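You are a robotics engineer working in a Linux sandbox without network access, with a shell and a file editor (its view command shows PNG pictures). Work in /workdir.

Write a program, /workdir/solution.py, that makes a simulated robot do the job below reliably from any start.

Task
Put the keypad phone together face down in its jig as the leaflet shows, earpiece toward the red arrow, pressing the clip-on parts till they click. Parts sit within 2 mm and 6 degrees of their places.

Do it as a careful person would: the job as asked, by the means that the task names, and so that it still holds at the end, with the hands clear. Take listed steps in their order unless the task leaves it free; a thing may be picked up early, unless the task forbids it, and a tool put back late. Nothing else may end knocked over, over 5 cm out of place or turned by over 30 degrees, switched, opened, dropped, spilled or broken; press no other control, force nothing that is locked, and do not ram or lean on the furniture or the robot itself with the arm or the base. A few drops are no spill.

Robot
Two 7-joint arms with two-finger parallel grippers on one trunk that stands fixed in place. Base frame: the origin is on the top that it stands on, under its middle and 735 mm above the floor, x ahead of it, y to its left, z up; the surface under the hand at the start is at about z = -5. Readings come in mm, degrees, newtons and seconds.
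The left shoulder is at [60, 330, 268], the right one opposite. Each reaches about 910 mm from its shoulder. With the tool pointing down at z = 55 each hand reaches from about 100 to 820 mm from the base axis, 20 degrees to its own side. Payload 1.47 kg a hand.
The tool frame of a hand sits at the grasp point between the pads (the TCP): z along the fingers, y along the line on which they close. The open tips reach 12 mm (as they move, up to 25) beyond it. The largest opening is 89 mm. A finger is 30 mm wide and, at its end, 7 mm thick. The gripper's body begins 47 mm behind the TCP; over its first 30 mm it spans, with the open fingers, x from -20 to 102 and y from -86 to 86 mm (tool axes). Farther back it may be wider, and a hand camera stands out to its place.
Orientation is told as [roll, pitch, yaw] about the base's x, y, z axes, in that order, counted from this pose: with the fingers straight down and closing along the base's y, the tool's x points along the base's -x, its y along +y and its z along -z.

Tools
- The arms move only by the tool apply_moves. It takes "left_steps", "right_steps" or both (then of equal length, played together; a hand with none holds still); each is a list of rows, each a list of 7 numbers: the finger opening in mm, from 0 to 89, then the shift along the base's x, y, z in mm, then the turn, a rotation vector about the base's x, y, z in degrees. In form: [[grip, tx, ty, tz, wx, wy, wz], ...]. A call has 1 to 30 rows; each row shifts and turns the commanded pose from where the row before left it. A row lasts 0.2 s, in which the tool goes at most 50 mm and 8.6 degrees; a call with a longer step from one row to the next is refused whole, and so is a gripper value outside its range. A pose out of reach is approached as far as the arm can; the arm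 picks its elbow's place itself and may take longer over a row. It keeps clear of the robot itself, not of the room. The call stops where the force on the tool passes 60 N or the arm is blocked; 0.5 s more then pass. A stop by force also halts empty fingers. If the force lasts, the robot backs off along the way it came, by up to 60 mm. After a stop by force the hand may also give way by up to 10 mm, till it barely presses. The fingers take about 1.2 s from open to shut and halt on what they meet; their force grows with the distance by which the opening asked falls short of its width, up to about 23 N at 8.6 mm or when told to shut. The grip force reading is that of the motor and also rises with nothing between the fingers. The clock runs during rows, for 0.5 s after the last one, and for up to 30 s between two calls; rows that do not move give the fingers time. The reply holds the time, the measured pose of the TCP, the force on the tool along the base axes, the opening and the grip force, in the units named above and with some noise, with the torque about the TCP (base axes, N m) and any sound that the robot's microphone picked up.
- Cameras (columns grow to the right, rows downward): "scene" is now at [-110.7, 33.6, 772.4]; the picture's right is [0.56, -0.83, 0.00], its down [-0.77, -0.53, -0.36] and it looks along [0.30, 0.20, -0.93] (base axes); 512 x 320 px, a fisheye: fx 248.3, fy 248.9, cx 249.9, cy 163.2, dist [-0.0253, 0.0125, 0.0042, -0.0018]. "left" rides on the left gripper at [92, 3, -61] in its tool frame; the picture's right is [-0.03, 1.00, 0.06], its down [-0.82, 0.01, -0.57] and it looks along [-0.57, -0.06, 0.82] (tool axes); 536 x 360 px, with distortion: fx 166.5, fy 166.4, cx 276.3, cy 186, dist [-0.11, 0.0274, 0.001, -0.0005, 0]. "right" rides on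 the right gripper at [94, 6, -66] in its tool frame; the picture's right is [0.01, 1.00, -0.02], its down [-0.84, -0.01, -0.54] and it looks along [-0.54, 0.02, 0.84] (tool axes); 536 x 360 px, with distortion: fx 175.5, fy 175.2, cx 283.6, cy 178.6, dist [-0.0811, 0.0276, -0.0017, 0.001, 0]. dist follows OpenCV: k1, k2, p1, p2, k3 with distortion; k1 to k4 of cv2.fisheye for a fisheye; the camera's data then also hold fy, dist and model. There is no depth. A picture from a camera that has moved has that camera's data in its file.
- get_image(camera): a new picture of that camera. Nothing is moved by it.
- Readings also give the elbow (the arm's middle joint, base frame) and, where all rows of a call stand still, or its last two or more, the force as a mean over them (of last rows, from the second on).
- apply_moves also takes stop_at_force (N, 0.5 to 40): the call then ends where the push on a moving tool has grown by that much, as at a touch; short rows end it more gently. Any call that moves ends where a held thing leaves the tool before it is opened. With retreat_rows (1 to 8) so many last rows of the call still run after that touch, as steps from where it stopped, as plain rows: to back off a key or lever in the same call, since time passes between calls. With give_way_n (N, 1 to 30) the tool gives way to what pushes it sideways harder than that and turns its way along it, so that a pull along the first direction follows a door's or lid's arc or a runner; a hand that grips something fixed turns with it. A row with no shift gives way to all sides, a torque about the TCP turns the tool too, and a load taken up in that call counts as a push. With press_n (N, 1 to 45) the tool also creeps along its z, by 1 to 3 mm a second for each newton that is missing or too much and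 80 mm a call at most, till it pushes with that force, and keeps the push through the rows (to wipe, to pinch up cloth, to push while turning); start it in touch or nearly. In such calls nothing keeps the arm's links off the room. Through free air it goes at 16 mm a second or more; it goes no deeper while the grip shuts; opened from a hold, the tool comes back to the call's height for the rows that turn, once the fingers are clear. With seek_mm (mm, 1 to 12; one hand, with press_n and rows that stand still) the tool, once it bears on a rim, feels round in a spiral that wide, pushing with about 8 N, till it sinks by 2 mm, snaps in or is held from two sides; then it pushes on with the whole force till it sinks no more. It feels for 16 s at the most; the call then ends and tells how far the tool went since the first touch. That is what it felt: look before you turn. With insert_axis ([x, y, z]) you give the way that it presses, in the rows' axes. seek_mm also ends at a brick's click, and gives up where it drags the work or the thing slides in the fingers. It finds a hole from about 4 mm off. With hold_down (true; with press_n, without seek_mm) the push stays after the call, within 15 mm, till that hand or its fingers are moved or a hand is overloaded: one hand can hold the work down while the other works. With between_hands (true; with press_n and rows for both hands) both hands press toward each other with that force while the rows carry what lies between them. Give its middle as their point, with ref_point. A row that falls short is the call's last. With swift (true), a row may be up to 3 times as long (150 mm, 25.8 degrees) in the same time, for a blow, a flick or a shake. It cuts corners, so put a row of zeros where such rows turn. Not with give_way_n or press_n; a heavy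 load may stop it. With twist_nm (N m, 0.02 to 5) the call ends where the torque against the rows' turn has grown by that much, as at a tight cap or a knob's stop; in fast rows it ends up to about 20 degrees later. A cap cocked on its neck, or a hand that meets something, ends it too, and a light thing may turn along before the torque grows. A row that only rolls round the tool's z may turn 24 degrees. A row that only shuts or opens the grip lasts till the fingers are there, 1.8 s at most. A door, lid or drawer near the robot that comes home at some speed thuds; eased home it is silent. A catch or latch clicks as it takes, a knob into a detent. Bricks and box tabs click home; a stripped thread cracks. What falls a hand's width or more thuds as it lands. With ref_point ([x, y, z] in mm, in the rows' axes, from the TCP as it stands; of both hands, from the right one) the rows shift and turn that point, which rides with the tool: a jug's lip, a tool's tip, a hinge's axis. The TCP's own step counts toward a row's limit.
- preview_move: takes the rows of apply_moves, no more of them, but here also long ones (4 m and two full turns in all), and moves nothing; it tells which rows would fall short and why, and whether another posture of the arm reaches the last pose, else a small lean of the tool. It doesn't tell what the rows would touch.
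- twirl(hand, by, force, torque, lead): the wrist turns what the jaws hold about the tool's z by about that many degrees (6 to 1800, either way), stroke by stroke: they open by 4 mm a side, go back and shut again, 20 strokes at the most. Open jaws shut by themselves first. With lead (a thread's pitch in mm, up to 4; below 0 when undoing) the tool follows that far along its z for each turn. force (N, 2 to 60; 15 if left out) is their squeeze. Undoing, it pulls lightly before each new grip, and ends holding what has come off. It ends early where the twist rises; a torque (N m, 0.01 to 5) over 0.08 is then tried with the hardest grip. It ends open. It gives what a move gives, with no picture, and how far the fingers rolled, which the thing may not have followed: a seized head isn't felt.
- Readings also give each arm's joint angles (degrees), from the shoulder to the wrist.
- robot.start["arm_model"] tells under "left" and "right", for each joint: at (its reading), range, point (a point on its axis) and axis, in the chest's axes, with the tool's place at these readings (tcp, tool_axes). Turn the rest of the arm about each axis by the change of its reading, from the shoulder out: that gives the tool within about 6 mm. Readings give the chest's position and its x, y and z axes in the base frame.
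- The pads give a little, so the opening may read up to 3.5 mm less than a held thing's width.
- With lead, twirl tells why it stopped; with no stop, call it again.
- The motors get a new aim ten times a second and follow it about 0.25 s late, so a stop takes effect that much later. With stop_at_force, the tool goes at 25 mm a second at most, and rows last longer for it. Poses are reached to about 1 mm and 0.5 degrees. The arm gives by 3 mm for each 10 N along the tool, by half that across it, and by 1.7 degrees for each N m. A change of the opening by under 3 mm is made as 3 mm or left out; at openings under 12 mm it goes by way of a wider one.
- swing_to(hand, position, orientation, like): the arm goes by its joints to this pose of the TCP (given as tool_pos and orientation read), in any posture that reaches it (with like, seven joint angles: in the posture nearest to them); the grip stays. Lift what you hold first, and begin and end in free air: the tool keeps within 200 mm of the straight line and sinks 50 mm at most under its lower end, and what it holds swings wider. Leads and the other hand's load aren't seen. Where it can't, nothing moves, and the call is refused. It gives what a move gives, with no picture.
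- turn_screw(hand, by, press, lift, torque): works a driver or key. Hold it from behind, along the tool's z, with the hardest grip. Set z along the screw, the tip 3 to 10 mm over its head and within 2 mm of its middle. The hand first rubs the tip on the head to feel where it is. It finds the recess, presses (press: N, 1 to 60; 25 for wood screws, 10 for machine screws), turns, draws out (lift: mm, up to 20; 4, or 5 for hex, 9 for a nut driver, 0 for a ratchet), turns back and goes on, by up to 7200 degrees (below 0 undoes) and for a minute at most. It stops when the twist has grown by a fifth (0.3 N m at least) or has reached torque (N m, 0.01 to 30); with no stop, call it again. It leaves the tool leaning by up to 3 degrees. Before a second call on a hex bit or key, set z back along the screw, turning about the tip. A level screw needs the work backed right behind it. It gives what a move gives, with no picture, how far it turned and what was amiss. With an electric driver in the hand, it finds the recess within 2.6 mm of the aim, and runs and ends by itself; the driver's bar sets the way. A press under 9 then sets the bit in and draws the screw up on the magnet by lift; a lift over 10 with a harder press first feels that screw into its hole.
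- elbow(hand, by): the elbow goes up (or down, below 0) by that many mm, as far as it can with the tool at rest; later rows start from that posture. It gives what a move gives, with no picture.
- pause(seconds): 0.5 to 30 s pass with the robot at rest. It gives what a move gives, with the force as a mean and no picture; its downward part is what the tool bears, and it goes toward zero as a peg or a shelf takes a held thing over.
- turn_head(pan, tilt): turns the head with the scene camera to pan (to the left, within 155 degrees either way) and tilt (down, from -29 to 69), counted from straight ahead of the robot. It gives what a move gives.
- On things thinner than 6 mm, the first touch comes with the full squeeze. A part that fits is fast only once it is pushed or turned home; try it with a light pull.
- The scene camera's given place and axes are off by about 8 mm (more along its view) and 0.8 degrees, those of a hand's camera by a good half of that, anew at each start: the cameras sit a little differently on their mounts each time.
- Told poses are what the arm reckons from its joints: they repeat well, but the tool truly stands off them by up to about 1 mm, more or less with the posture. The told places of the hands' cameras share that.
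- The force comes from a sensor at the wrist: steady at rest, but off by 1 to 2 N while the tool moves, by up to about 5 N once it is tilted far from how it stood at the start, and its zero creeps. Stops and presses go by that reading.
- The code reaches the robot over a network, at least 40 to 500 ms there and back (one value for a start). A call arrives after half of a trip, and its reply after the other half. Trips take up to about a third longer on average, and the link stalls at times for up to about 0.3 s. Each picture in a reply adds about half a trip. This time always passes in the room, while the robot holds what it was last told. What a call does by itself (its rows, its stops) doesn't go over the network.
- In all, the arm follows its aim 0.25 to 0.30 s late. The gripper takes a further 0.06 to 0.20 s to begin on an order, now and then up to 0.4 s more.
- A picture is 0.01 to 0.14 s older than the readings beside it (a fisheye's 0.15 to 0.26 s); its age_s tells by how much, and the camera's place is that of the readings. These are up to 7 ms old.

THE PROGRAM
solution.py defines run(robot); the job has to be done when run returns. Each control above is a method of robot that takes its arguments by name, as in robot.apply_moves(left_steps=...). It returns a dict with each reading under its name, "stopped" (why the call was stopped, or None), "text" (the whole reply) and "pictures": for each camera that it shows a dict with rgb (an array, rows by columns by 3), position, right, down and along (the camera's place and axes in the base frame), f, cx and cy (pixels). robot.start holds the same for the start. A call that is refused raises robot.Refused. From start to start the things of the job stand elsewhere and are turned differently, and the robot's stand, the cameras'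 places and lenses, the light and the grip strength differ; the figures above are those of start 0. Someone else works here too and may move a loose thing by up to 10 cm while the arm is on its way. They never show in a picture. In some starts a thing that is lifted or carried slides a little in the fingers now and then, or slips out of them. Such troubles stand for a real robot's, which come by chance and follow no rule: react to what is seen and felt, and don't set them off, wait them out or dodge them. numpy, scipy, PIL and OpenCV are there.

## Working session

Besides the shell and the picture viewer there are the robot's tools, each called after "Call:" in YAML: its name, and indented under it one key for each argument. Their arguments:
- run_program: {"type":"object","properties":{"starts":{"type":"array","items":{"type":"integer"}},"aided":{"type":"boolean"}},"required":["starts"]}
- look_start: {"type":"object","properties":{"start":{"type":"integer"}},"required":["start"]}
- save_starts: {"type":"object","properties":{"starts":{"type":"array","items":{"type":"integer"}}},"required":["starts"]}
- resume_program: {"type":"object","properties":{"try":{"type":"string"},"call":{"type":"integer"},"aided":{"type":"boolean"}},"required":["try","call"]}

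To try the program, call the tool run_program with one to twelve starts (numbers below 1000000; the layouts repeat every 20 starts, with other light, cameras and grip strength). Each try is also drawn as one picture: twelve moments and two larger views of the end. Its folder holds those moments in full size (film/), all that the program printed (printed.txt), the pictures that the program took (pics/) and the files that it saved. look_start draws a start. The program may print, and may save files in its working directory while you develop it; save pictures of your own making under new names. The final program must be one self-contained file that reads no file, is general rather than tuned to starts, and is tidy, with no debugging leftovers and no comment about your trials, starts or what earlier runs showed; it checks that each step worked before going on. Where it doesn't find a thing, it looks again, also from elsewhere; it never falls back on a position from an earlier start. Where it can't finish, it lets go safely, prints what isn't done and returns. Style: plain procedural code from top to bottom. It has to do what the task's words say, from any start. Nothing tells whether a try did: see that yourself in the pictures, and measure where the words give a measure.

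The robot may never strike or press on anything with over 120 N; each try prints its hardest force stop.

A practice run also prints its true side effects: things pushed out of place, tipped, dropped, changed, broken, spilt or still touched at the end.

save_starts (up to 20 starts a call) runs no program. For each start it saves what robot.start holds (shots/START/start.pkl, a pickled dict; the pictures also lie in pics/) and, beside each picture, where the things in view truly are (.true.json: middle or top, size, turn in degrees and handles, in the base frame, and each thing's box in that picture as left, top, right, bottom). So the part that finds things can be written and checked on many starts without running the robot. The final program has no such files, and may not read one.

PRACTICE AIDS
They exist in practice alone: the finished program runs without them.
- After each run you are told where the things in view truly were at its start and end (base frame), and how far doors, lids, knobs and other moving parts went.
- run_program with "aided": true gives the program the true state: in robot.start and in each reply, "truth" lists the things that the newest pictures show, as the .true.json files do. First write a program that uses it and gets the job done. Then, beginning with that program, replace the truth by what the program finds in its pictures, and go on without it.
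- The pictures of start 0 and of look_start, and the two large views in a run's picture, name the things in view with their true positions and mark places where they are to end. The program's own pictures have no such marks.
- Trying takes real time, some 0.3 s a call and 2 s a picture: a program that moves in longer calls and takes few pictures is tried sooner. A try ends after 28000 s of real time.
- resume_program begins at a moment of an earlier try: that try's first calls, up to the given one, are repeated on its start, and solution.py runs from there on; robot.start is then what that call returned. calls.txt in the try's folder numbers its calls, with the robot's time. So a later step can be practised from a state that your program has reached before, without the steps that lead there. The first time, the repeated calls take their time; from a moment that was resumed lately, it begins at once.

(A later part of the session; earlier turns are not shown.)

```bash
cd /workdir; cat src/f_motion.py src/g_look.py src/h_find.py
```

```text
# ---------------------------------------------------------------- moving the arms
# A hand's frame lies at its TCP and has the base's axes while roll, pitch and yaw are zero:
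# the fingers hang along -z and close along y, and the camera stands toward -x.

SIDES = {"left": 1, "right": -1}
SHOULDERS = {hand: np.array([60, 330 * side]) for hand, side in SIDES.items()}
NEAREST, FARTHEST = 228, 740
TABLE_Z = -5
ROW_TIME = 0.2
PLAY = np.array([1, 1, 1, 0.5, 0.5, 0.5])


class Trouble(Exception):
    """A step did not go as planned."""


class Missing(Trouble):
    """A part was looked for in vain."""


def tip_reach(opening):
    """How far the finger tips reach beyond the TCP; they swing on 55 mm links."""
    return np.sqrt(55 ** 2 - (opening / 2 - 9.04) ** 2) - 30.04


def hand_pose(cell, hand):
    turn = Rotation.from_euler("xyz", cell["reading"][f"{hand}_orientation"], degrees=True)
    return pose(cell["reading"][f"{hand}_tool_pos"], turn.as_rotvec(degrees=True))


def force_on(cell, hand):
    return np.array(cell["reading"][f"{hand}_force"])


def opening_of(cell, hand):
    return cell["reading"][f"{hand}_grip_width"]


def reach_of(hand, point):
    return np.linalg.norm(point[:2] - SHOULDERS[hand])


def bearing_of(hand, point):
    return np.degrees(np.arctan2(*(point[:2] - SHOULDERS[hand])[::-1]))


def twist_of(hand, frame):
    """The wrist's turn from the middle of its range, which ends near 175 degrees either way."""
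    return wrapped(yaw_of(frame) - bearing_of(hand, frame[:3, 3]) - 180)


def path_to(cell, hand, start, goal, speed):
    """Poses, a row apart, along the straight line to the goal; the wrist turns the way it has room to."""
    turn = wrapped(yaw_of(goal) - yaw_of(start))
    if abs(turn) > 20:
        joint = SIDES[hand] * cell["reading"][f"{hand}_joint angles"][6]
        turn = (twist_of(hand, goal) - joint - wrapped(twist_of(hand, start) - joint)
                + bearing_of(hand, goal[:3, 3]) - bearing_of(hand, start[:3, 3]))
    leans = [between(level_pose((0, 0, 0), yaw_of(frame)), frame)[3:] for frame in (start, goal)]
    shift, lean = goal[:3, 3] - start[:3, 3], leans[1] - leans[0]
    rows = max(np.linalg.norm(shift) / (speed * ROW_TIME), (abs(turn) + np.linalg.norm(lean)) / 8, 1)
    return [level_pose(start[:3, 3] + share * shift, yaw_of(start) + share * turn) @ pose(turn=leans[0] + share * lean)
            for share in np.linspace(0, 1, int(np.ceil(rows)) + 1)[1:]]


def play(cell, hand, poses, **options):
    """Send the steps from pose to pose as the rows of one call."""
    rows = [np.r_[cell["grip"][hand], b[:3, 3] - a[:3, 3],
                  Rotation.from_matrix(b[:3, :3] @ a[:3, :3].T).as_rotvec(degrees=True)].tolist()
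            for a, b in zip(poses, poses[1:])]
    reply = cell["reading"] = cell["robot"].apply_moves(**{f"{hand}_steps": rows}, **options)
    cell["clicks"] += "snap" in reply["text"] or "click" in reply["text"]
    cell["aim"][hand] = hand_pose(cell, hand)
    return reply


def follow(cell, hand, path, touch=None):
    """Go through the poses. With a touch force (N), stop at a touch and tell whether there was one."""
    for first in range(0, len(path), 30):
        poses = [cell["aim"][hand], *path[first:first + 30]]
        reply = play(cell, hand, poses, **({"stop_at_force": touch} if touch else {}))
        aim, reached = poses[-1], hand_pose(cell, hand)
        touched = bool(reply["stopped"]) and "as much as was asked" in reply["text"]
        if touched:
            line = aim[:3, 3] - poses[0][:3, 3]
            share = np.clip((reached[:3, 3] - poses[0][:3, 3]) @ line / (line @ line + 1e-9), 0, 1)
            aim = moved(poses[0], share * between(poses[0], aim))
        elif reply["stopped"]:
            raise Trouble(reply["stopped"])
        elif "out of reach" in reply["text"] and np.linalg.norm(between(aim, reached)) > 3:
            cell["barred"].append((hand, path[-1]))
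            play(cell, hand, [reached, *path_to(cell, hand, reached, poses[0], 70)[:5]])
            raise Trouble(f"the {hand} hand fell short of its aim")
        # The arm misses its aim within its play; gentle descents learn by how much, other moves only what is beyond.
        miss = between(aim, reached) * (np.linalg.norm(force_on(cell, hand)) < 5)
        cell["aim"][hand] = moved(aim, miss - np.clip(miss, -PLAY, PLAY) * (0.6 if touch else 1))
        if touched:
            return True
    return False


def move(cell, hand, goal, speed=200, touch=None, rest=0):
    """Go straight to the goal at a speed in mm/s, and stand still there for so many rows."""
    return follow(cell, hand, path_to(cell, hand, cell["aim"][hand], goal, speed) + [goal] * rest, touch)


def raised(frame, by):
    return pose((0, 0, by)) @ frame


def at_level(frame, z):
    return raised(frame, z - frame[2, 3])


def set_grip(cell, hand, opening):
    cell["grip"][hand] = float(np.clip(opening, 0, 89))
    move(cell, hand, cell["aim"][hand])


def tuck_elbow(cell, hand):
    """Raise an elbow that has strayed to one side, so that it keeps off the walls."""
    plane = level_pose((*SHOULDERS[hand], 0), bearing_of(hand, cell["aim"][hand][:3, 3]))
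    if abs(placed(np.linalg.inv(plane), cell["reading"][f"{hand}_elbow"])[1]) > 60:
        last = hand_pose(cell, hand), cell["reading"][f"{hand}_elbow"]  #D
        cell["reading"] = cell["robot"].elbow(hand=hand, by=150)
        say("elbow", hand, placed(np.linalg.inv(plane), [last[1], cell["reading"][f"{hand}_elbow"]])[:, 1].round(), between(last[0], hand_pose(cell, hand))[:3].round(1))  #D


def hop(cell, hand, goal):
    """Take the empty hand to the goal over the top of everything on the bench; long ways go in legs."""
    start = cell["aim"][hand]
    safe = cell["floor"] + 48 + tip_reach(min(opening_of(cell, hand), cell["grip"][hand]))
    if start[2, 3] < safe - 3:
        move(cell, hand, at_level(start, safe), 60)
    over, distance = at_level(goal, max(safe, goal[2, 3])), np.linalg.norm((goal - start)[:2, 3])
    path = path_to(cell, hand, cell["aim"][hand], over, 200) + [over, over]
    for leg in np.array_split(path, distance // 220 + 1):
        follow(cell, hand, leg)
        if distance > 110:
            tuck_elbow(cell, hand)
    if goal[2, 3] < safe:
        move(cell, hand, goal, 40, rest=1)


def park(cell, hand):
    """Take the hand up and to its own side, out of the other one's way."""
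    if cell["aim"][hand][2, 3] < 170:
        hop(cell, hand, at_level(cell["aim"][hand], 170))
    hop(cell, hand, level_pose((420, 20 + 460 * SIDES[hand], 370), 160 * SIDES[hand]))


def use(cell, hand):
    """Let this hand work; the other one makes room first."""
    if cell["working"] not in (None, hand):
        park(cell, cell["working"])
    cell["working"], cell["floor"] = hand, cell["floors"].get(hand, cell["floor"])
    if "jig" in cell["places"]:
        cell["places"]["jig"] = at_level(cell["places"]["jig"], cell["floor"])


# ---------------------------------------------------------------- pictures and calibration

LIKELY, SURE, PLAIN = 0.58, 0.72, 0.88


def gripper_boxes(opening):
    """The lowest and the highest corners of boxes that hold the fingers and the gripper's body."""
    half, tip = opening / 2, -tip_reach(opening)
    boxes = [(15, half, half + 7.5, 0, 24), (16, half, half + 12.5, 20, 44), (19, half - 3, half + 22, 39, 62),
             (22, -1, 90, 58, 75)]
    return [((-width, min(side * inner, side * outer), tip + low), (width, max(side * inner, side * outer), tip + high))
            for width, inner, outer, low, high in boxes for side in (-1, 1)]


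def finger_mask(view, hand, opening, margin):
    """The pixels of a hand camera that the gripper leaves free."""
    mask = np.ones(view["rgb"].shape[:2], np.uint8)
    for low, high in gripper_boxes(opening):
        corners = list(product(*zip(np.subtract(low, margin), np.add(high, margin))))
        cv2.fillConvexPoly(mask, cv2.convexHull(np.round(project(view, placed(hand, corners))).astype(np.int32)), 0)
    return cv2.erode(mask, np.ones((3, 3), np.uint8)) > 0


def take_view(cell, hand):
    """A picture from a hand's camera, with its place corrected by the calibration."""
    picture = cell["robot"].get_image(camera=hand)["pictures"][hand]
    told = pose(picture["position"], Rotation.from_matrix(
        np.column_stack([picture["right"], picture["down"], picture["along"]])).as_rotvec(degrees=True))
    view = {key: picture[key] for key in ("rgb", "f", "fy", "cx", "cy", "dist", "model")}
    view.update(pose=moved(told, cell["mount"].get(hand, np.zeros(6))), blur=cell["blur"][hand])
    view["clear"] = finger_mask(view, hand_pose(cell, hand), opening_of(cell, hand), 0.3 if hand in cell["mount"] else 6)
    view.update(told=told, hand=hand, tool=hand_pose(cell, hand), opening=opening_of(cell, hand)); keep(view)  #D
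    return view


def turns_about_z(step, span=360, base=np.eye(4)):
    return [level_pose((0, 0, 0), yaw) @ base for yaw in np.arange(-span / 2, span / 2, step)]


def best_of(found):
    return max(found, key=lambda pair: pair[0])


def assembly(cell, without=None):
    """The jig and the parts that sit in it, as (name, pose) pairs."""
    return [(name, cell["places"]["jig"] @ frame) for name, frame in others(cell["seated"], without)]


def fit_jig(cell, views, guess, leeway, stages, nearby=()):
    """The (agreement, pose) of the jig, with what sits in it, near a guess."""
    parts = others(cell["seated"], "jig")
    small, large = ([(name, guess @ frame) for name, frame in parts if (name in HOSTS) == host] for host in (0, 1))
    jig = fit(views, "jig", guess, leeway, [*small, *nearby], stages, large)
    return agreement(views, "jig", jig, [*((name, jig @ frame) for name, frame in parts), *nearby]), jig


def spot_jig(cell, view, spot):
    """The best (agreement, pose) of the jig about a spot, going by its own looks or by the largest part on top."""
    found = []
    for name in {"jig", [name for name in cell["seated"] if name in HOSTS][-1]}:
        seat = cell["seated"][name]
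        for _, frame in search([view], name, spot, 160, [cell["floor"] + seat[2, 3]], turns_about_z(3), 6):
            guess = frame @ np.linalg.inv(seat)
            found.append(fit_jig(cell, [view], guess, (9, 9, 12, 0.3, 0.3, 5), (3, 3, 2, 2, 1, 1)))
    return best_of(found)


def find_jig(cell, hand):
    """Look for the jig from high up, from one place after another."""
    found, cell["grip"][hand] = [], 89
    for x, y, yaw in [(340, 0, 90), (300, 0, 180), (340, 0, 270), (360, 150, 90), (360, -150, 270)]:
        hop(cell, hand, level_pose((x, y, 170), yaw * SIDES[hand] if y == 0 else yaw))
        found.append(spot_jig(cell, take_view(cell, hand), np.array([x, y])))
        say("find_jig", round(found[-1][0], 2), off("jig", found[-1][1]))  #D
        if found[-1][0] > SURE:
            break
    score, jig = best_of(found)
    if score < LIKELY:
        raise Trouble("the jig is nowhere to be seen")
    return jig


def solve_mount(views, jigs, jig):
    """The camera's offset on its bracket and the jig's pose that make all views of the jig agree."""
    values = np.zeros(12)
    for repeat in range(4):
        marks = [edge_marks({**view, "pose": moved(view["pose"], values[:6])}, "jig",
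                            moved(jig, values[6:]) if repeat else seen) for view, seen in zip(views, jigs)]
        for _ in range(2):
            values = robust_step(lambda v: np.concatenate([
                mark_errors(mark, moved(jig, v[6:]), {**view, "pose": moved(view["pose"], v[:6])})
                for view, mark in zip(views, marks) if mark]), values, (9, 9, 15, 1, 1, 1, 20, 20, 0.001, 0.002, 0.002, 5))
    return values[:6], moved(jig, values[6:])


def calibrate(cell, hand):
    """Feel the height of the jig, then learn from views all round it how the hand's camera really sits."""
    use(cell, hand)
    jig = find_jig(cell, hand)
    over = level_pose((*jig[:2, 3], cell["floor"] + 65), yaw_of(cell["aim"][hand]))
    cell["grip"][hand] = 20
    hop(cell, hand, over)
    if not move(cell, hand, raised(over, -45), 10, touch=3):
        raise Trouble("the jig isn't where it was seen")
    move(cell, hand, raised(cell["aim"][hand], 2), 10)
    move(cell, hand, raised(cell["aim"][hand], -5), 2.5, touch=2.5)
    cell["floor"] = cell["floors"][hand] = hand_pose(cell, hand)[2, 3] - tip_reach(opening_of(cell, hand)) - PLATE
    move(cell, hand, over, 60)
    cell["grip"][hand] = 89

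    views, jigs = [], []
    for turn, ahead, height in [(90, 35, 70), (90, 45, 130), (180, 10, 70), (180, 40, 110), (270, 35, 70),
                                (270, 0, 110), (15, 10, 70)]:
        spot = level_pose((*jig[:2, 3], cell["floor"] + height), turn * SIDES[hand]) @ pose((ahead, 0, 0))
        hop(cell, hand, spot)
        view = take_view(cell, hand)
        guess = search([view], "jig", jig[:3, 3], 30, [jig[2, 3]], turns_about_z(2, 8, jig), 1)[0][1]
        seen = fit([view], "jig", guess, (9, 9, 9, 0.5, 0.5, 3), stages=(4, 4, 3, 2, 2))
        say("   cal", round(agreement([view], "jig", seen, shrink=2), 2), off("jig", guess)) if agreement([view], "jig", seen, shrink=2) < 0.8 else 0  #D
        if agreement([view], "jig", seen, shrink=2) > SURE:
            views.append(view)
            jigs.append(seen)
    if len(views) < 5:
        raise Trouble(f"the {hand} camera doesn't see the jig well enough")
    mount, jig = solve_mount(views, jigs, level_pose((*jig[:2, 3], cell["floor"]), yaw_of(jig)))
    views = [{**view, "pose": moved(view["pose"], mount)} for view in views]
    cell["mount"][hand], cell["places"]["jig"] = mount, level_pose(jig[:3, 3], yaw_of(jig))
    cell["blur"][hand] = min(np.arange(0.4, 1.7, 0.2), key=lambda blur: sum(
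        edge_marks({**view, "blur": blur}, "jig", jig)["noise"] for view in views[1:4:2]))
    say("calibrated", hand, mount, "f", round(views[0]["f"]), "blur", round(cell["blur"][hand], 1), "jig", off("jig", jig), "floor", round(cell["floor"], 1))  #D
    say("   per view", *[between(jig, fit([v], "jig", jig, (3, 3, .001, .001, .001, 3), stages=(1, 1)))[[0, 1, 5]] for v in views])  #D


def sweep(cell, hand, outward):
    """Views of this hand's half of the bench."""
    use(cell, hand)
    views, cell["grip"][hand] = [], 89
    for aside in (100, 205, 310) if outward else (250, 145, 40):
        spot = placed(cell["bench"], (-SIDES[hand] * aside, 10, 125))
        while reach_of(hand, spot) < NEAREST + 15:
            spot[0] += 5
        hop(cell, hand, level_pose(spot, yaw_of(cell["bench"]) + 90 + SIDES[hand] * (90 if outward else -90)))
        views.append(take_view(cell, hand))
    return views


# ---------------------------------------------------------------- finding the parts

def upright_turns(name):
    repeats = STEPS[name]["repeats"]
    return turns_about_z(repeats / np.ceil(repeats * np.linalg.norm(SIZES[name]) / 680), repeats)


def tumbled_turns(name):
    """The turns of a small part that lies on its back or on a side."""
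    tips = [(180, 0, 0), (90, 0, 0), (0, 90, 0)] if SIZES[name].max() < 35 else []
    return [turn for tip in tips for turn in turns_about_z(18, 360, pose(turn=tip))]


def best_fit(views, name, guesses, leeway, around):
    """The best (agreement, pose) that the guessed poses lead to."""
    stages = (3, 2, 2, 1, 1, 1) if SIZES[name].max() > 50 else (2, 1, 1, 1, 1)
    frames = [right_way_round(views, name, fit(views, name, guess, leeway, around, stages), around)
              for guess in guesses]
    return best_of((agreement(views, name, frame, around), frame) for frame in frames)


def aim_of(cell, view):
    """The middle of what a view shows of the bench."""
    eye, along = view["pose"][:3, 3], view["pose"][:3, 2]
    return eye + along * 0.7 * (cell["floor"] + PEDESTAL - eye[2]) / along[2]


def scan(cell, views, name):
    """The best (agreement, pose) of a part that stands on a pedestal anywhere in the views."""
    floors, found = [cell["floor"] + PEDESTAL], []
    rough = [(*pair, view) for view in views
             for pair in search([view], name, aim_of(cell, view), 150, floors, upright_turns(name), 2)]
    for _, frame, view in sorted(rough, key=lambda entry: -entry[0])[:5]:
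        guesses = search([view], name, frame[:3, 3], SIZES[name][0] / 2, floors, upright_turns(name), 2)
        found.append(best_fit([view], name, [guess for _, guess in guesses], (4, 4, 2, 1, 1, 8), assembly(cell)))
        if found[-1][0] > PLAIN:
            break
    return best_of(found)


def survey(cell, views, names):
    """Note where the parts lie; look again from the other side for those that aren't clear."""
    found = {name: scan(cell, views, name) for name in names}
    unclear = [name for name in names if found[name][0] < SURE]
    if unclear:
        views = [view for hand in hands_in_turn(cell) for view in sweep(cell, hand, False)]
    for name in unclear:
        found[name] = best_of([found[name], *(hunt(cell, [view], name, aim_of(cell, view), 150) for view in views)])
    for name, (score, frame) in found.items():
        cell["places"].pop(name, None)
        if score > LIKELY:
            cell["places"][name] = frame
            cell["pedestals"].setdefault(name, pedestal_under(cell, name))
    say("survey", *[f"{n[:7]} {s:.2f}" + (f" {off(n, F)}" if F is not None and truth(n) and (np.abs(off(n, F)[:3]).max() > 4) else "") + "," for n, (s, F) in found.items()])  #D


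def pedestal_under(cell, name):
    """Points on the top of the pedestal that a part stands on; the long ones run along the board."""
    size, frame = SIZES[name], cell["places"][name]
    frame = level_pose(frame[:3, 3], yaw_of(cell["bench"] if size[1] > 100 else frame))
    half = np.maximum(0.6 * size, size - 14) / 2 - 1
    spots = list(product(*(np.linspace(-reach, reach, int(reach) + 1) for reach in half[:2]), [0]))
    return at_height(placed(frame, spots)[:, :2], cell["floor"] + PEDESTAL + STEPS[name]["hollow"])


def hands_in_turn(cell):
    return sorted(SIDES, key=lambda hand: hand != cell["working"])


def strain(cell, hand, frame):
    """How ill a pose suits a hand: from 100 on, it is out of reach, or too close to the leaflet or the robot."""
    reach, twist = reach_of(hand, frame[:3, 3]), abs(twist_of(hand, frame))
    rim = placed(frame, [(-115, 0, 0), (0, 90, 0), (0, -90, 0), (90, 0, 0)])
    ahead = placed(np.linalg.inv(cell["bench"]), rim[:3])[:, 1].max()
    cramped = min(np.linalg.norm(rim[:, :2] - post, axis=1).min() for post in [(0, 0), *SHOULDERS.values()])
    barred = any(hand == other and np.linalg.norm((frame - spot)[:2] * (30, 30, 30, 1)) < 30
                 for other, spot in cell["barred"])
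    return (100 * (barred or not NEAREST < reach < FARTHEST) + 100 * (ahead > 195) + 100 * (cramped < 85 or frame[0, 3] < 178)
            + 3 * max(twist - 140, 0) + twist / 100 + max(reach - 560, 0) / 8 + reach / 50
            + max(140 - cramped, 0) / 5)


def close_views(cell, hand, over, length):
    """A steep view and then a slanting one of what lies under a pose of the hand."""
    over = level_pose((*over[:2, 3], max(cell["floor"] + 58, over[2, 3] + 22)), yaw_of(over))
    beyond = 70 - length / 4
    spots = [over @ pose(shift) for shift in [(beyond, 0, 0), (25, 45, 0), (25, -45, 0), (0, 50, 0), (0, -50, 0)]]
    cell["grip"][hand], views = 89, []
    for spot in (min(spots, key=lambda spot: strain(cell, hand, spot) // 100), over):
        hop(cell, hand, spot)
        views.append(take_view(cell, hand))
    return views


def level_leeway(mm):
    return mm, mm, 0.001, 0.001, 0.001, mm


def track_jig(cell, views, leeway, nearby, needed=0.5):
    """Follow small shifts of the jig and of the large parts in it. Tells whether the views show it there.

    Its height is followed too, since the arm reckons heights a little differently in each posture.
    """
    stages, leeway = (3, 2, 1, 1, 1) if leeway > 1 else (1, 1, 1), (leeway, leeway, 0.3, 0.001, 0.001, leeway)
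    score, jig = fit_jig(cell, views, cell["places"]["jig"], leeway, stages, nearby)
    DBG["jig"] = f"jig {score:.2f} {between(cell['places']['jig'], jig)[[0, 1, 2, 5]].round(1)}"  #D
    if score < needed:
        cell["checked"] = None
        return False
    cell["places"]["jig"] = jig
    cell["floor"] = cell["floors"][cell["working"]] = jig[2, 3]
    for name, frame in [pair for pair in assembly(cell, "jig") if pair[0] in HOSTS][-1:]:
        frame = fit(views, name, frame, level_leeway(0.05), assembly(cell, name) + nearby, (1, 1))
        cell["seated"][name] = np.linalg.solve(jig, frame)
    return True


def check_jig(cell, hand, yaw):
    """Measure the jig with this hand's camera, and look for it if it isn't in its place any more."""
    use(cell, hand)
    for needed in (SURE, LIKELY, LIKELY):
        views = close_views(cell, hand, cell["places"]["jig"] @ level_pose((0, 0, 50), yaw), SIZES["jig"][1])
        if track_jig(cell, views, 3, [], needed):
            say("check", hand, DBG["jig"])  #D
            cell["checked"] = hand
            return
        say("check failed", hand, DBG["jig"])  #D
        found = find_jig(cell, hand)
        cell["places"]["jig"] = level_pose((*found[:2, 3], cell["floor"]), yaw_of(found))
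    raise Trouble("the jig can't be measured")


def rests(cell, name, frame):
    """Whether a part can lie like this: neither sunk into other things nor floating over them."""
    heights = height_map(cell, name, 2)
    solid = cv2.erode(heights, np.ones((9, 9)))
    solid[solid < cell["floor"] + 1] -= 8
    points = np.concatenate([EDGES[name], SURFACES[name] * (1, 1, 0)])
    return (clearance(solid, frame, points) > -3 - 2 * STEPS[name]["hollow"]
            and clearance(height_map(cell, name, 2, PEDESTAL, True), frame, points) < 3)


def judged(cell, views, name, guesses, leeway):
    """The best (agreement, pose) that a search's results lead to; a pose in which nothing can lie counts less."""
    score, frame = best_fit(views, name, [guess for _, guess in guesses], leeway, assembly(cell))
    return score * (1 if rests(cell, name, frame) else 0.7), frame


def hunt(cell, views, name, spot, radius):
    """The best (agreement, pose) of a part that lies anyhow about a spot."""
    heights, found = height_map(cell, name, 2), []
    leans = [pose(turn=np.multiply(axis, size)) for axis in [(1, 0, 0), (0, 1, 0)] for size in (-24, -11, 11, 24)]
    rough = [(*pair, ground) for turns, count in [(upright_turns(name), 3), (tumbled_turns(name), 2)]
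             for ground in ("board", "case")
             for pair in search(views[:1], name, spot, radius, cell["floor"] + np.r_[12, 2, 22], turns, count, ground)]
    for _, frame, ground in sorted(rough, key=lambda entry: -entry[0]):
        under = heights[map_cells(placed(frame, SURFACES[name]))]
        floors = np.arange(under.min() - 8, max(under.max(), cell["floor"] + PEDESTAL) + 3, 2)
        guesses = search(views, name, middle_of(name, frame), 12, floors, [frame, *(frame @ leans)], 2, ground, 0.25)
        found.append(judged(cell, views, name, guesses, (4, 4, 4, 9, 9, 9)))
        say("     ", ground, round(_, 2), round(found[-1][0], 2), off(name, found[-1][1]), round(found[-1][1][2, 2], 1)) if DBG.get("verbose") else 0  #D
        if found[-1][0] > PLAIN:
            break
    return best_of(found)


def measure(cell, views, name, last):
    """The best (agreement, pose) of a part, where it was last or lying anyhow about there."""
    spot, floor = middle_of(name, last), placed(last, EDGES[name])[:, 2].min()
    near = judged(cell, views, name, search(views, name, spot, 10, [floor], turns_about_z(3, 12, last), 1),
                  (4, 4, 4, 3, 3, 8))
    if near[0] > SURE and lies_flat(name, near[1]):
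        return near
    say("  near", round(near[0], 2), off(name, near[1]))  #D
    return best_of([near, hunt(cell, views, name, spot, 60)])


def lies_flat(name, frame):
    rise = np.linalg.norm(frame[2, :2] * SIZES[name][:2])
    return frame[2, 2] > 0.99 and rise < 1.7 + SIZES[name].max() / 150


def on_pedestal(cell, name):
    frame = cell["places"][name]
    return lies_flat(name, frame) and abs(frame[2, 3] - cell["floor"] - PEDESTAL) < 2


def locate(cell, name):
    """Find from close by exactly how a part lies, with the hand that suits it best."""
    for _ in range(4):
        if name not in cell["places"]:
            survey(cell, [view for hand in hands_in_turn(cell) for view in sweep(cell, hand, True)], [name])
        if name not in cell["places"]:
            break
        hand, jaws, last = choose_grasp(cell, name)
        if cell["checked"] != hand:
            check_jig(cell, hand, jaws)
        spot, views, frame = middle_of(name, last), [], last
        first, *rest = [level_pose(spot + (0, 0, 20), yaw_of(last) + jaws + turn) for turn in (0, 90, -90, 180)]
        second = min(rest, key=lambda over: strain(cell, hand, over) // 30)
        for over in sorted([first, second], key=lambda over: strain(cell, hand, over) // 100):
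            views = close_views(cell, hand, over, SIZES[name].max()) + views
            DBG["jig"] = ""  #D
            if np.all(np.abs(placed(np.linalg.inv(cell["places"]["jig"]), spot)) < (50, 85, 60)):
                track_jig(cell, views, 3, [(name, frame)])
            score, frame = measure(cell, views, name, frame)
            say("locate", name, hand, round(score, 2), off(name, frame), "foot", round(frame[2, 3] - cell["floor"], 2), "" if frame[2, 2] > 0.9 else round(frame[2, 2], 1), DBG["jig"]); DBG["views"][-1]["scene"] = assembly(cell) + [(name, frame)]; DBG["views"][-1]["last"] = last  #D
            near = np.linalg.norm((middle_of(name, frame) - spot)[:2]) < 20
            if score > SURE or (score > LIKELY and not near):
                break
        cell["places"][name] = laid_flat(cell, views, name, frame) if lies_flat(name, frame) else frame
        if cell["checked"] != hand:
            cell["places"][name] = frame if score > LIKELY else last
        elif score < LIKELY:
            del cell["places"][name]
        elif near:
            if on_pedestal(cell, name):
                cell["pedestals"][name] = pedestal_under(cell, name)
            return
    raise Missing(f"the {name} is nowhere to be seen")


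def laid_flat(cell, views, name, frame):
    """The pose of a part that lies flat, on a known surface if it is near enough to one."""
    foot = frame[2, 3] - cell["floor"]
    known = min(0, PEDESTAL, PLATE, STEPS[name]["seat"][2, 3], key=lambda level: abs(level - foot))
    guess = level_pose((*frame[:2, 3], cell["floor"] + (known if abs(known - foot) < 0.9 else foot)), yaw_of(frame))
    return fit(views, name, guess, level_leeway(2), assembly(cell), (1, 1, 1))
```

```bash
cd /workdir; cat src/i_job.py
```

```text
# ---------------------------------------------------------------- keeping clear of things

MAP_CORNER, MAP_SIZE = np.array([0, -700]), np.array([900, 1400])


def map_cells(points):
    return tuple(np.clip(np.round(points[:, :2] - MAP_CORNER), 0, MAP_SIZE - 1).astype(int).T)


def height_map(cell, without, margin, lowest=0, pedestals=False):
    """For each square millimetre, the top of what is known to stand within the margin of it."""
    loose = [pair for pair in others(cell["places"], without) if pair[0] not in cell["seated"]]
    points = np.concatenate([placed(frame, SURFACES[name]) for name, frame in assembly(cell) + loose]
                            + pedestals * list(cell["pedestals"].values()))
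    heights = np.full(MAP_SIZE, cell["floor"] + lowest, np.float32)
    np.maximum.at(heights, map_cells(points), points[:, 2])
    return cv2.dilate(heights, np.ones((2 * margin + 1,) * 2))


def box_points(low, high):
    return np.stack(np.meshgrid(*np.linspace(low, high, 7).T), -1).reshape(-1, 3)


def hand_points(opening):
    """Points all over the fingers, the gripper's body, its camera and the wrist."""
    boxes = gripper_boxes(opening) + [((-110, -25, 45), (-20, 25, 80)), ((-45, -45, 95), (45, 45, 280))]
    return np.concatenate([box_points(*box) for box in boxes])


def clearance(heights, tool, points):
    """How far the hand can sink before one of the points that ride with it touches something."""
    points = placed(tool, points)
    return (points[:, 2] - heights[map_cells(points)]).min()


def loaded_points(cell, hand):
    name, held = cell["load"]
    return np.concatenate([hand_points(opening_of(cell, hand)), placed(held, SURFACES[name] * (1, 1, 0)),
                           placed(held, SURFACES[name])])


# ---------------------------------------------------------------- taking, carrying and setting down

SPARE = 5


def width_across(name, jaws):
    return SIZES[name][0 if jaws % 180 else 1]


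def grasp_on(name, jaws):
    """The hand's pose in the frame of the part that it is to put in."""
    step = STEPS[name]
    return level_pose((*step["shift"], step["tips"] + tip_reach(width_across(name, jaws))), jaws)


def like_poses(name, frame):
    return [frame @ level_pose((0, 0, 0), turn) for turn in range(0, 360, STEPS[name]["repeats"])]


def choose_grasp(cell, name, hands=SIDES):
    """The hand, the jaws' yaw and the one of the part's like poses that suit both its place and its seat."""
    seat = seat_of(cell, name)
    options = [(hand, jaws, frame) for hand in hands for jaws in STEPS[name]["jaws"]
               for frame in like_poses(name, cell["places"][name])]

    def cost(hand, jaws, frame):
        tools = [level_pose(place[:3, 3], yaw_of(place)) @ grasp_on(name, jaws) for place in (frame, seat)]
        turn = yaw_of(seat) - yaw_of(frame)
        return (sum(strain(cell, hand, tool) for tool in tools) + 8 * (hand != cell["working"])
                + abs(wrapped(2 * turn)) / 9 + abs(wrapped(turn)) / 30
                + abs(wrapped(yaw_of(tools[0]) - yaw_of(cell["aim"][hand]))) / 60)

    return min(options, key=lambda option: cost(*option))


def lower(cell, hand, goal, speed=12):
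    """Lower the hand to the goal with care; after a touch it backs off a little. Tells how far short it is."""
    if move(cell, hand, goal, speed, touch=4):
        move(cell, hand, raised(cell["aim"][hand], 1), 10)
    return hand_pose(cell, hand)[2, 3] - goal[2, 3]


def settle(cell, hand, goal):
    """The arm comes to rest up to a millimetre off its aim, anew each time: bob till it is at the goal."""
    for _ in range(6):
        if np.all(np.abs(between(goal, hand_pose(cell, hand))[:3]) < (0.8, 0.6, 0.3)):
            return
        move(cell, hand, raised(goal, 3), 15)
        lower(cell, hand, goal, 8)


def grip(cell, hand, name, goal, width, short):
    """Close the fingers on a part at the goal, or so many millimetres short of it. Tells whether they got there."""
    squeeze, frame = STEPS[name]["squeeze"], cell["places"][name]
    cell["grip"][hand] = width + SPARE
    hop(cell, hand, goal @ pose((0, 0, SIZES[name][2] + 10)))
    left = lower(cell, hand, goal)
    if left > short:
        say("  blocked", round(left, 1))  #D
        cell["bumps"].append(goal)
        return False
    if left < 1:
        settle(cell, hand, goal)
    set_grip(cell, hand, width - squeeze if squeeze else 0)
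    move(cell, hand, cell["aim"][hand], rest=1)
    say("grip", hand, opening_of(cell, hand), between(goal, hand_pose(cell, hand))[:3].round(1), np.linalg.norm(force_on(cell, hand)).round())  #D
    held = np.linalg.solve(hand_pose(cell, hand), frame)
    held[:3, :3] = goal[:3, :3].T @ frame[:3, :3]
    cell["load"], cell["width"] = (name, pose((0, -middle_of(name, held)[1], 0)) @ held), opening_of(cell, hand)
    if abs(opening_of(cell, hand) - width) > 2.5 + squeeze:
        release(cell, hand)
        raise Trouble(f"the fingers didn't close on the {name}")
    return True


def pick(cell, name):
    """Take a part the way it is to be put in. Tells whether it lay so that this could be done."""
    hand, jaws, frame = choose_grasp(cell, name, [cell["working"]])
    cell["places"][name] = frame
    goal, width = frame @ grasp_on(name, jaws), width_across(name, jaws)
    lift = max(0, 0.3 - clearance(height_map(cell, name, 2), goal, hand_points(width + SPARE - 3)))
    side = EDGES[name][EDGES[name][:, 0] > SIZES[name][0] / 2 - 0.5, 2].max()
    depth = side - STEPS[name]["tips"] - lift
    upright = lies_flat(name, frame) or (SIZES[name].max() > 35 and frame[2, 2] > 0.975)
    if (not upright or strain(cell, hand, goal) >= 100 or depth < min(2.4, 0.7 * side)
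            or not grip(cell, hand, name, raised(goal, lift), width, max(depth - 2, 0.8))):
        return False
    if abs(opening_of(cell, hand) - width) > abs(opening_of(cell, hand) - width_across(name, jaws + 90)) + 0.1:
        release(cell, hand)
        cell["places"][name] = frame @ level_pose((0, 0, 0), 90)
        raise Trouble(f"the {name} lies crosswise")
    return True


def lift_load(cell, hand, goal):
    """Raise the load with care, and let go of it if it doesn't come freely."""
    if move(cell, hand, goal, 20, touch=6):
        release(cell, hand)
        raise Trouble("the part is caught")


def carry(cell, hand, goal):
    """Bring the loaded hand over the goal, just above what stands on the way, so that nothing can fall far."""
    heights, points = height_map(cell, cell["load"][0], 9, PEDESTAL, True), loaded_points(cell, hand)
    start = cell["aim"][hand]
    path = [start, *path_to(cell, hand, start, at_level(goal, start[2, 3]), 70)]
    lifts = [4 - clearance(heights, tool, points) for tool in path]
    path = [raised(tool, max(lift - 3 * max(abs(row - index) - 1, 0) for row, lift in enumerate(lifts)))
            for index, tool in enumerate(path)]
    lift_load(cell, hand, path[0])
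    follow(cell, hand, path + path[-1:])


def release(cell, hand, slack=6):
    """Let go of the load, note where it is, and draw the fingers back."""
    name, held = cell["load"]
    cell["places"][name], cell["load"] = hand_pose(cell, hand) @ held, None
    set_grip(cell, hand, opening_of(cell, hand) + slack)
    move(cell, hand, raised(cell["aim"][hand], SIZES[name][2] + 8), 25)


def pitch_to_right(held):
    """The hand's turn about its jaws' axis that sets the held part upright, from -45 to 315 degrees."""
    return (np.degrees(np.arctan2(-held[0, 2], held[2, 2])) + 45) % 360 - 45


def misgiving(cell, tool):
    """What speaks against a pose of the hand that is like others at which the fingers met something."""
    return sum(40 * (bump[:3, 1] @ tool[:3, 1]) ** 2 * np.exp(-np.linalg.norm(bump[:3, 3] - tool[:3, 3]) / 25)
               for bump in cell["bumps"])


def rough_grasps(cell, name, frame):
    """Ways to take a part however it lies, the best first: (cost, hand, the hand's pose, width, depth of the grip)."""
    heights, options = height_map(cell, name, 1), []
    crowded = [height_map(cell, name, margin, pedestals=True) for margin in (2, 8)]
    for turn in range(0, 360, 30 if SIZES[name].max() < 35 else 90):
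        axis = (frame @ level_pose((0, 0, 0), turn))[:3, 0]
        width = np.ptp(placed(frame, EDGES[name]) @ axis)
        if width > 70 or abs(axis[2]) > 0.65:
            continue
        over = (level_pose(middle_of(name, frame), np.degrees(np.arctan2(-axis[0], axis[1])))
                @ pose(turn=(np.degrees(np.arcsin(axis[2])), 0, 0)))
        pitch = pitch_to_right(np.linalg.solve(over, frame))
        over = over @ pose(turn=(0, -10 * (pitch > 135), 0))
        body, fingers = placed(np.linalg.solve(over, frame), EDGES[name]), hand_points(width + SPARE - 3)
        body = body[abs(body[:, 1]) > width / 2 - 1]
        for shift in np.linspace(-1, 1, 13) * (body[:, 0].max() + 10) * (0.3 if STEPS[name]["squeeze"] else 1):
            sides = body[abs(body[:, 0] - shift) < 14, 2]
            depth = max(np.ptp(sides), 3) + 1
            tool = over @ pose((shift, 0, sides.max() - depth + tip_reach(width)))
            lift = max(0, 0.4 - clearance(heights, tool, fingers))
            tool, depth = tool @ pose((0, 0, lift)), depth - lift
            cost = (8 * max(3 - depth, 0) + 100 * (depth < min(2, 0.7 * np.ptp(sides))) + 15 * abs(axis[2])
                    + abs(shift + 10 * (pitch > 45)) / 4 + 30 * (pitch > 225) + misgiving(cell, tool)
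                    + 45 * (turn % min(STEPS[name]["repeats"], 90) > 0)
                    + sum(12 * (clearance(crowd, tool, fingers) < -2.5) for crowd in crowded))
            options += [(cost + strain(cell, hand, tool) + 15 * (hand != cell["working"]), hand, tool, width, depth)
                        for hand in SIDES]
    return sorted((option for option in options if option[0] < 100), key=lambda option: option[0])


def set_down(cell, hand):
    """Lay the load on a free spot of the board, as nearly upright as the hand can turn it."""
    name, held = cell["load"]
    points, heights = loaded_points(cell, hand), height_map(cell, name, 22, pedestals=True)
    lean = pose(turn=(0, np.clip(pitch_to_right(held), -15, 65) if pitch_to_right(held) < 225 else 0, 0))
    turn = level_pose((0, 0, 0), yaw_of(cell["bench"]) + 90 + 90 * SIDES[hand]) @ lean
    foot = np.r_[middle_of(name, turn @ held)[:2], placed(turn, points)[:, 2].min()]
    spots = [np.r_[placed(cell["bench"], (x, y, 0))[:2], cell["floor"]] for x in range(-280, 281, 20) for y in (100, -125)]

    def cost(tool):
        tried = sum(np.linalg.norm(tool[:2, 3] - spot) < 50 for spot in cell["spots"])
        return (10 * -clearance(heights, tool, points) + strain(cell, hand, tool) + 10 * tried
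                + 100 * (reach_of(hand, tool[:3, 3]) < 6 * tilt_of(tool)) + np.linalg.norm(between(cell["aim"][hand], tool)[:3]) / 20)

    goal = min((pose(spot - foot) @ turn for spot in spots), key=cost)
    say("set down", name, np.linalg.solve(cell["bench"], goal)[:2, 3], "pitch", round(pitch_to_right(held)), "cost", round(cost(goal)))  #D
    cell["spots"].append(goal[:2, 3])
    carry(cell, hand, level_pose(goal[:3, 3], yaw_of(goal)))
    carry(cell, hand, goal)
    lower(cell, hand, raised(goal, -4), 8)
    release(cell, hand)


def pushes(cell, name):
    """Ways to push a part to where the fingers have more room: (cost, hand, the hand's pose, direction, length)."""
    frame, heights = cell["places"][name], height_map(cell, name, 1, pedestals=True)
    solid, fingers = cv2.erode(height_map(cell, name, 2, pedestals=True), np.ones((5, 5))), hand_points(0)
    for way, length in product(level_pose(middle_of(name, frame), yaw_of(frame)) @ turns_about_z(45), (8, 20, 45)):
        body = placed(np.linalg.solve(way, frame), EDGES[name])
        back = body[body[:, 1] < body[:, 1].min() + 2]
        shifts = [pose(step * way[:3, 1]) for step in np.linspace(0, length, 7)]
        room = [min(0, clearance(solid, shift @ frame, EDGES[name])) for shift in shifts]
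        outcome = min((grasp[0] for grasp in rough_grasps(cell, name, shifts[-1] @ frame)), default=100)
        for aside in (-12, 0, 12):
            tool = way @ pose((aside, body[:, 1].min() - 9, body[:, 2].min() + tip_reach(0)))
            lift = max(0, *(0.5 - clearance(heights, shift @ tool, fingers) for shift in shifts))
            depth = back[:, 2].max() - body[:, 2].min() - lift
            cost = (outcome + 60 * max(2 - depth, 0) + 30 * (room[0] - min(room)) + (length + abs(aside)) / 4
                    + misgiving(cell, tool))
            for hand, start in product(SIDES, (tool @ level_pose((0, 0, lift), yaw) for yaw in (0, 180))):
                yield cost + strain(cell, hand, start) + 15 * (hand != cell["working"]), hand, start, way[:3, 1], length


def push(cell, name):
    """Push a part with the shut fingers, the best way that there is."""
    _, hand, start, way, length = min(pushes(cell, name), key=lambda option: option[0])
    say("push", name, hand, (length * way[:2]).round(), "cost", round(_))  #D
    use(cell, hand)
    cell["grip"][hand] = 0
    cell["bumps"].append(start)
    hop(cell, hand, raised(start, 20))
    lower(cell, hand, start)
    move(cell, hand, pose((length + 1.5) * way) @ cell["aim"][hand], 10, touch=4)
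    cell["places"][name] = pose((hand_pose(cell, hand) - start)[:3, 3] * (1, 1, 0)) @ cell["places"][name]
    move(cell, hand, pose(-2 * way) @ cell["aim"][hand], 10)
    move(cell, hand, raised(cell["aim"][hand], 20), 25)


def lay_out(cell, name):
    """Take a part that lies askew, overturned or hemmed in, and lay it down where it is free."""
    for _ in range(4):
        grasps = rough_grasps(cell, name, cell["places"][name])
        if not grasps:
            break
        _, hand, tool, width, depth = grasps[0]
        say("lay out", name, hand, "cost", round(_), "width", round(width), "depth", round(depth, 1), "tilt", round(tilt_of(tool)))  #D
        use(cell, hand)
        if grip(cell, hand, name, tool, width, max(depth - 1.5, 0.8)):
            return set_down(cell, hand)
    push(cell, name)


# ---------------------------------------------------------------- putting a part in

HARDEST_PRESS = 48


def seat_of(cell, name):
    host = STEPS[name]["host"]
    host_seat = STEPS[host]["seat"] if host in STEPS else np.eye(4)
    return cell["places"]["jig"] @ cell["seated"].get(host, host_seat) @ np.linalg.solve(host_seat, STEPS[name]["seat"])


def sight(cell, hand):
    """Measure in one picture the seat and how the load sits in the hand."""
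    (name, held), tool = cell["load"], hand_pose(cell, hand)
    tag(name + " sight")  #D
    views = [take_view(cell, hand)]
    if not track_jig(cell, views, 0.1, [(name, tool @ held)]):
        raise Trouble("the jig has been moved")
    firm = fit(views, name, tool @ held, (0.1, 0.1, 0.05, 0.2, 0.2, 0.05), assembly(cell), (1, 1, 1))
    slid = fit(views, name, firm, (3, 3, 3, 3, 3, 0.1), assembly(cell), (3, 2, 2, 1, 1, 1))
    scores = [agreement(views, name, frame, assembly(cell)) for frame in (firm, slid)]
    frame = slid if scores[1] > max(scores[0], LIKELY) + 0.12 else firm if scores[0] > 0.45 else tool @ held
    say("  sight", DBG["jig"], "held", between(tool @ held, firm).round(1), np.array(scores), f"SLID {between(tool @ held, slid).round(1)}" if frame is slid else "", off(name, frame) if truth(name) else ""); DBG["views"][-1]["scene"] = assembly(cell) + [(name, frame)]  #D
    cell["load"] = name, np.linalg.solve(tool, frame)


def insert(cell, hand):
    """Dab the load on its seat till it sinks in, each time where the opening most likely is."""
    name, held = cell["load"]
    step, goal = STEPS[name], seat_of(cell, name) @ np.linalg.inv(held)
    if np.linalg.norm(between(cell["aim"][hand], goal)) < 7:
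        lift_load(cell, hand, at_level(cell["aim"][hand], goal[2, 3] + step["depth"] + 3))
    else:
        for lead in sorted({step["lead"], 0}, reverse=True):
            carry(cell, hand, pose(lead * cell["places"]["jig"][:3, 1]) @ goal)
        lower(cell, hand, raised(goal, step["depth"] + 3))
    sight(cell, hand)
    goal = seat_of(cell, name) @ np.linalg.inv(cell["load"][1])
    # Clips, or fingers that land on the shell's rim, stop a part short: then only the aim tells that it is right.
    stop = max(1.5 * step["clips"], -clearance(height_map(cell, name, 1), goal, hand_points(opening_of(cell, hand) + 2)))
    offsets = np.stack(np.meshgrid(*[np.linspace(-3, 3, 61)] * 2), -1)
    chances = (1 + ((offsets / (0.7, 0.5)) ** 2).sum(2)) ** -1.5
    for dab in range(12):
        best = offsets.reshape(-1, 2)[cv2.GaussianBlur(chances, (0, 0), 3.5).argmax()]
        aim = raised(goal @ level_pose((*best, 0), (0, 0, 0.25, -0.25)[dab % 4]), step["depth"] + 3)
        follow(cell, hand, [raised(cell["aim"][hand], 2), at_level(aim, max(aim[2, 3], cell["aim"][hand][2, 3] + 1))])
        move(cell, hand, at_level(aim, goal[2, 3] - 2), 3, touch=2.5)
        reached = between(goal, hand_pose(cell, hand))
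        say("  dab", best, reached[[0, 1, 2, 5]].round(1), round(stop, 1))  #D
        centred = reached[2] < stop + 0.8 and np.abs(reached[:2]).max() < 0.4 + 0.05 * dab
        if cell["clicks"] or centred or reached[2] < 0.45 * step["depth"]:
            return
        inside = 1 / (1 + np.exp((np.abs(offsets - reached[:2]) - 0.4) / 0.08))
        chances *= 1 - 0.9 * inside.prod(2) * (reached[2] > stop + 0.8)


def press(cell, hand):
    """Press down harder and harder, giving way to the sides, till there is a click."""
    for _ in range(30):
        force = force_on(cell, hand)
        if cell["clicks"] or force[2] > HARDEST_PRESS:
            break
        move(cell, hand, pose((*0.15 * force[:2], -1.5)) @ cell["aim"][hand], 4)
    say("    press", _, force_on(cell, hand))  #D


def pat_home(cell, hand, name):
    """Feel the height of a part in its seat, and press it if it clips on. Tells whether it is home."""
    step = STEPS[name]
    spot = *np.divide(step["shift"], 4), step["pat"] + tip_reach(0)
    spots = [seat_of(cell, name) @ level_pose(spot, yaw) for yaw in (0, 180)]
    goal = min(spots, key=lambda spot: strain(cell, hand, spot) + abs(between(cell["aim"][hand], spot)[5]) / 60)
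    cell["grip"][hand] = 0
    hop(cell, hand, raised(goal, 10))
    move(cell, hand, raised(goal, -3), 5, touch=4)
    if step["clips"] and not cell["clicks"]:
        say("  pat", between(goal, hand_pose(cell, hand))[:3].round(1))  #D
        press(cell, hand)
        move(cell, hand, raised(goal, 5), 15)
        move(cell, hand, raised(goal, -3), 5, touch=4)
    excess = between(goal, hand_pose(cell, hand))[2]
    say("  pat", between(goal, hand_pose(cell, hand))[:3].round(1))  #D
    move(cell, hand, raised(goal, 10), 15)
    return excess < 0.9 or (step["clips"] and cell["clicks"] > 0)


def sits(cell, name):
    """Whether the part was seen lying in its seat."""
    misses = [np.abs(between(seat_of(cell, name), frame)) for frame in like_poses(name, cell["places"][name])]
    say("  sits?", min((between(seat_of(cell, name), frame) for frame in like_poses(name, cell["places"][name])), key=lambda m: abs(m[5]))) if misses[0][:2].max() < 15 else 0  #D
    return any(np.all(miss < np.multiply((1.5, 1.5, 3.5, 9, 9, 5), 3 if cell["clicks"] else 1)) for miss in misses)


def free_hand(cell):
    """Lay down what the working hand still holds, or open it where it has lost its load."""
    hand = cell["working"]
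    if not cell["load"]:
        return
    if "left the tool" in cell["reading"]["text"] or opening_of(cell, hand) < cell["width"] - 3:
        release(cell, hand)
    else:
        set_down(cell, hand)


def uncover(cell, name):
    """Move a large part that isn't on its pedestal, since a missing one may lie under it."""
    large = [other for other in STEPS if other != name and other not in cell["seated"] and SIZES[other][1] > 100]
    for other in large:
        locate(cell, other)
        if not on_pedestal(cell, other):
            return lay_out(cell, other)


def work_on(cell, name):
    """Look at a part and take the next step toward its seat. Tells whether it has been found home."""
    try:
        locate(cell, name)
    except Missing:
        uncover(cell, name)
        raise
    hand = cell["working"]
    if sits(cell, name) and pat_home(cell, hand, name):
        frame = min(like_poses(name, cell["places"][name]), key=lambda like: abs(between(seat_of(cell, name), like)[5]))
        cell["seated"][name] = at_level(np.linalg.solve(cell["places"]["jig"], frame), STEPS[name]["seat"][2, 3])
    elif pick(cell, name):
        cell["clicks"] = 0
        insert(cell, hand)
        release(cell, hand, STEPS[name]["slack"])
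    else:
        lay_out(cell, name)
    return name in cell["seated"]


def persist(cell, label, attempts, action, *arguments):
    """Repeat an action, freeing the hand after each trouble, till it tells that it has worked."""
    for attempt in range(attempts):
        try:
            snapshot(cell, label); tag(label); say("==", label) if attempt == 0 else 0  #D
            free_hand(cell)
            if action(cell, *arguments):
                return
        except (Trouble, cell["robot"].Refused) as trouble:
            print(f"{label}: {trouble}")
            cell["checked"] = None
    raise Trouble(f"{label}: no success in {attempts} attempts")
```

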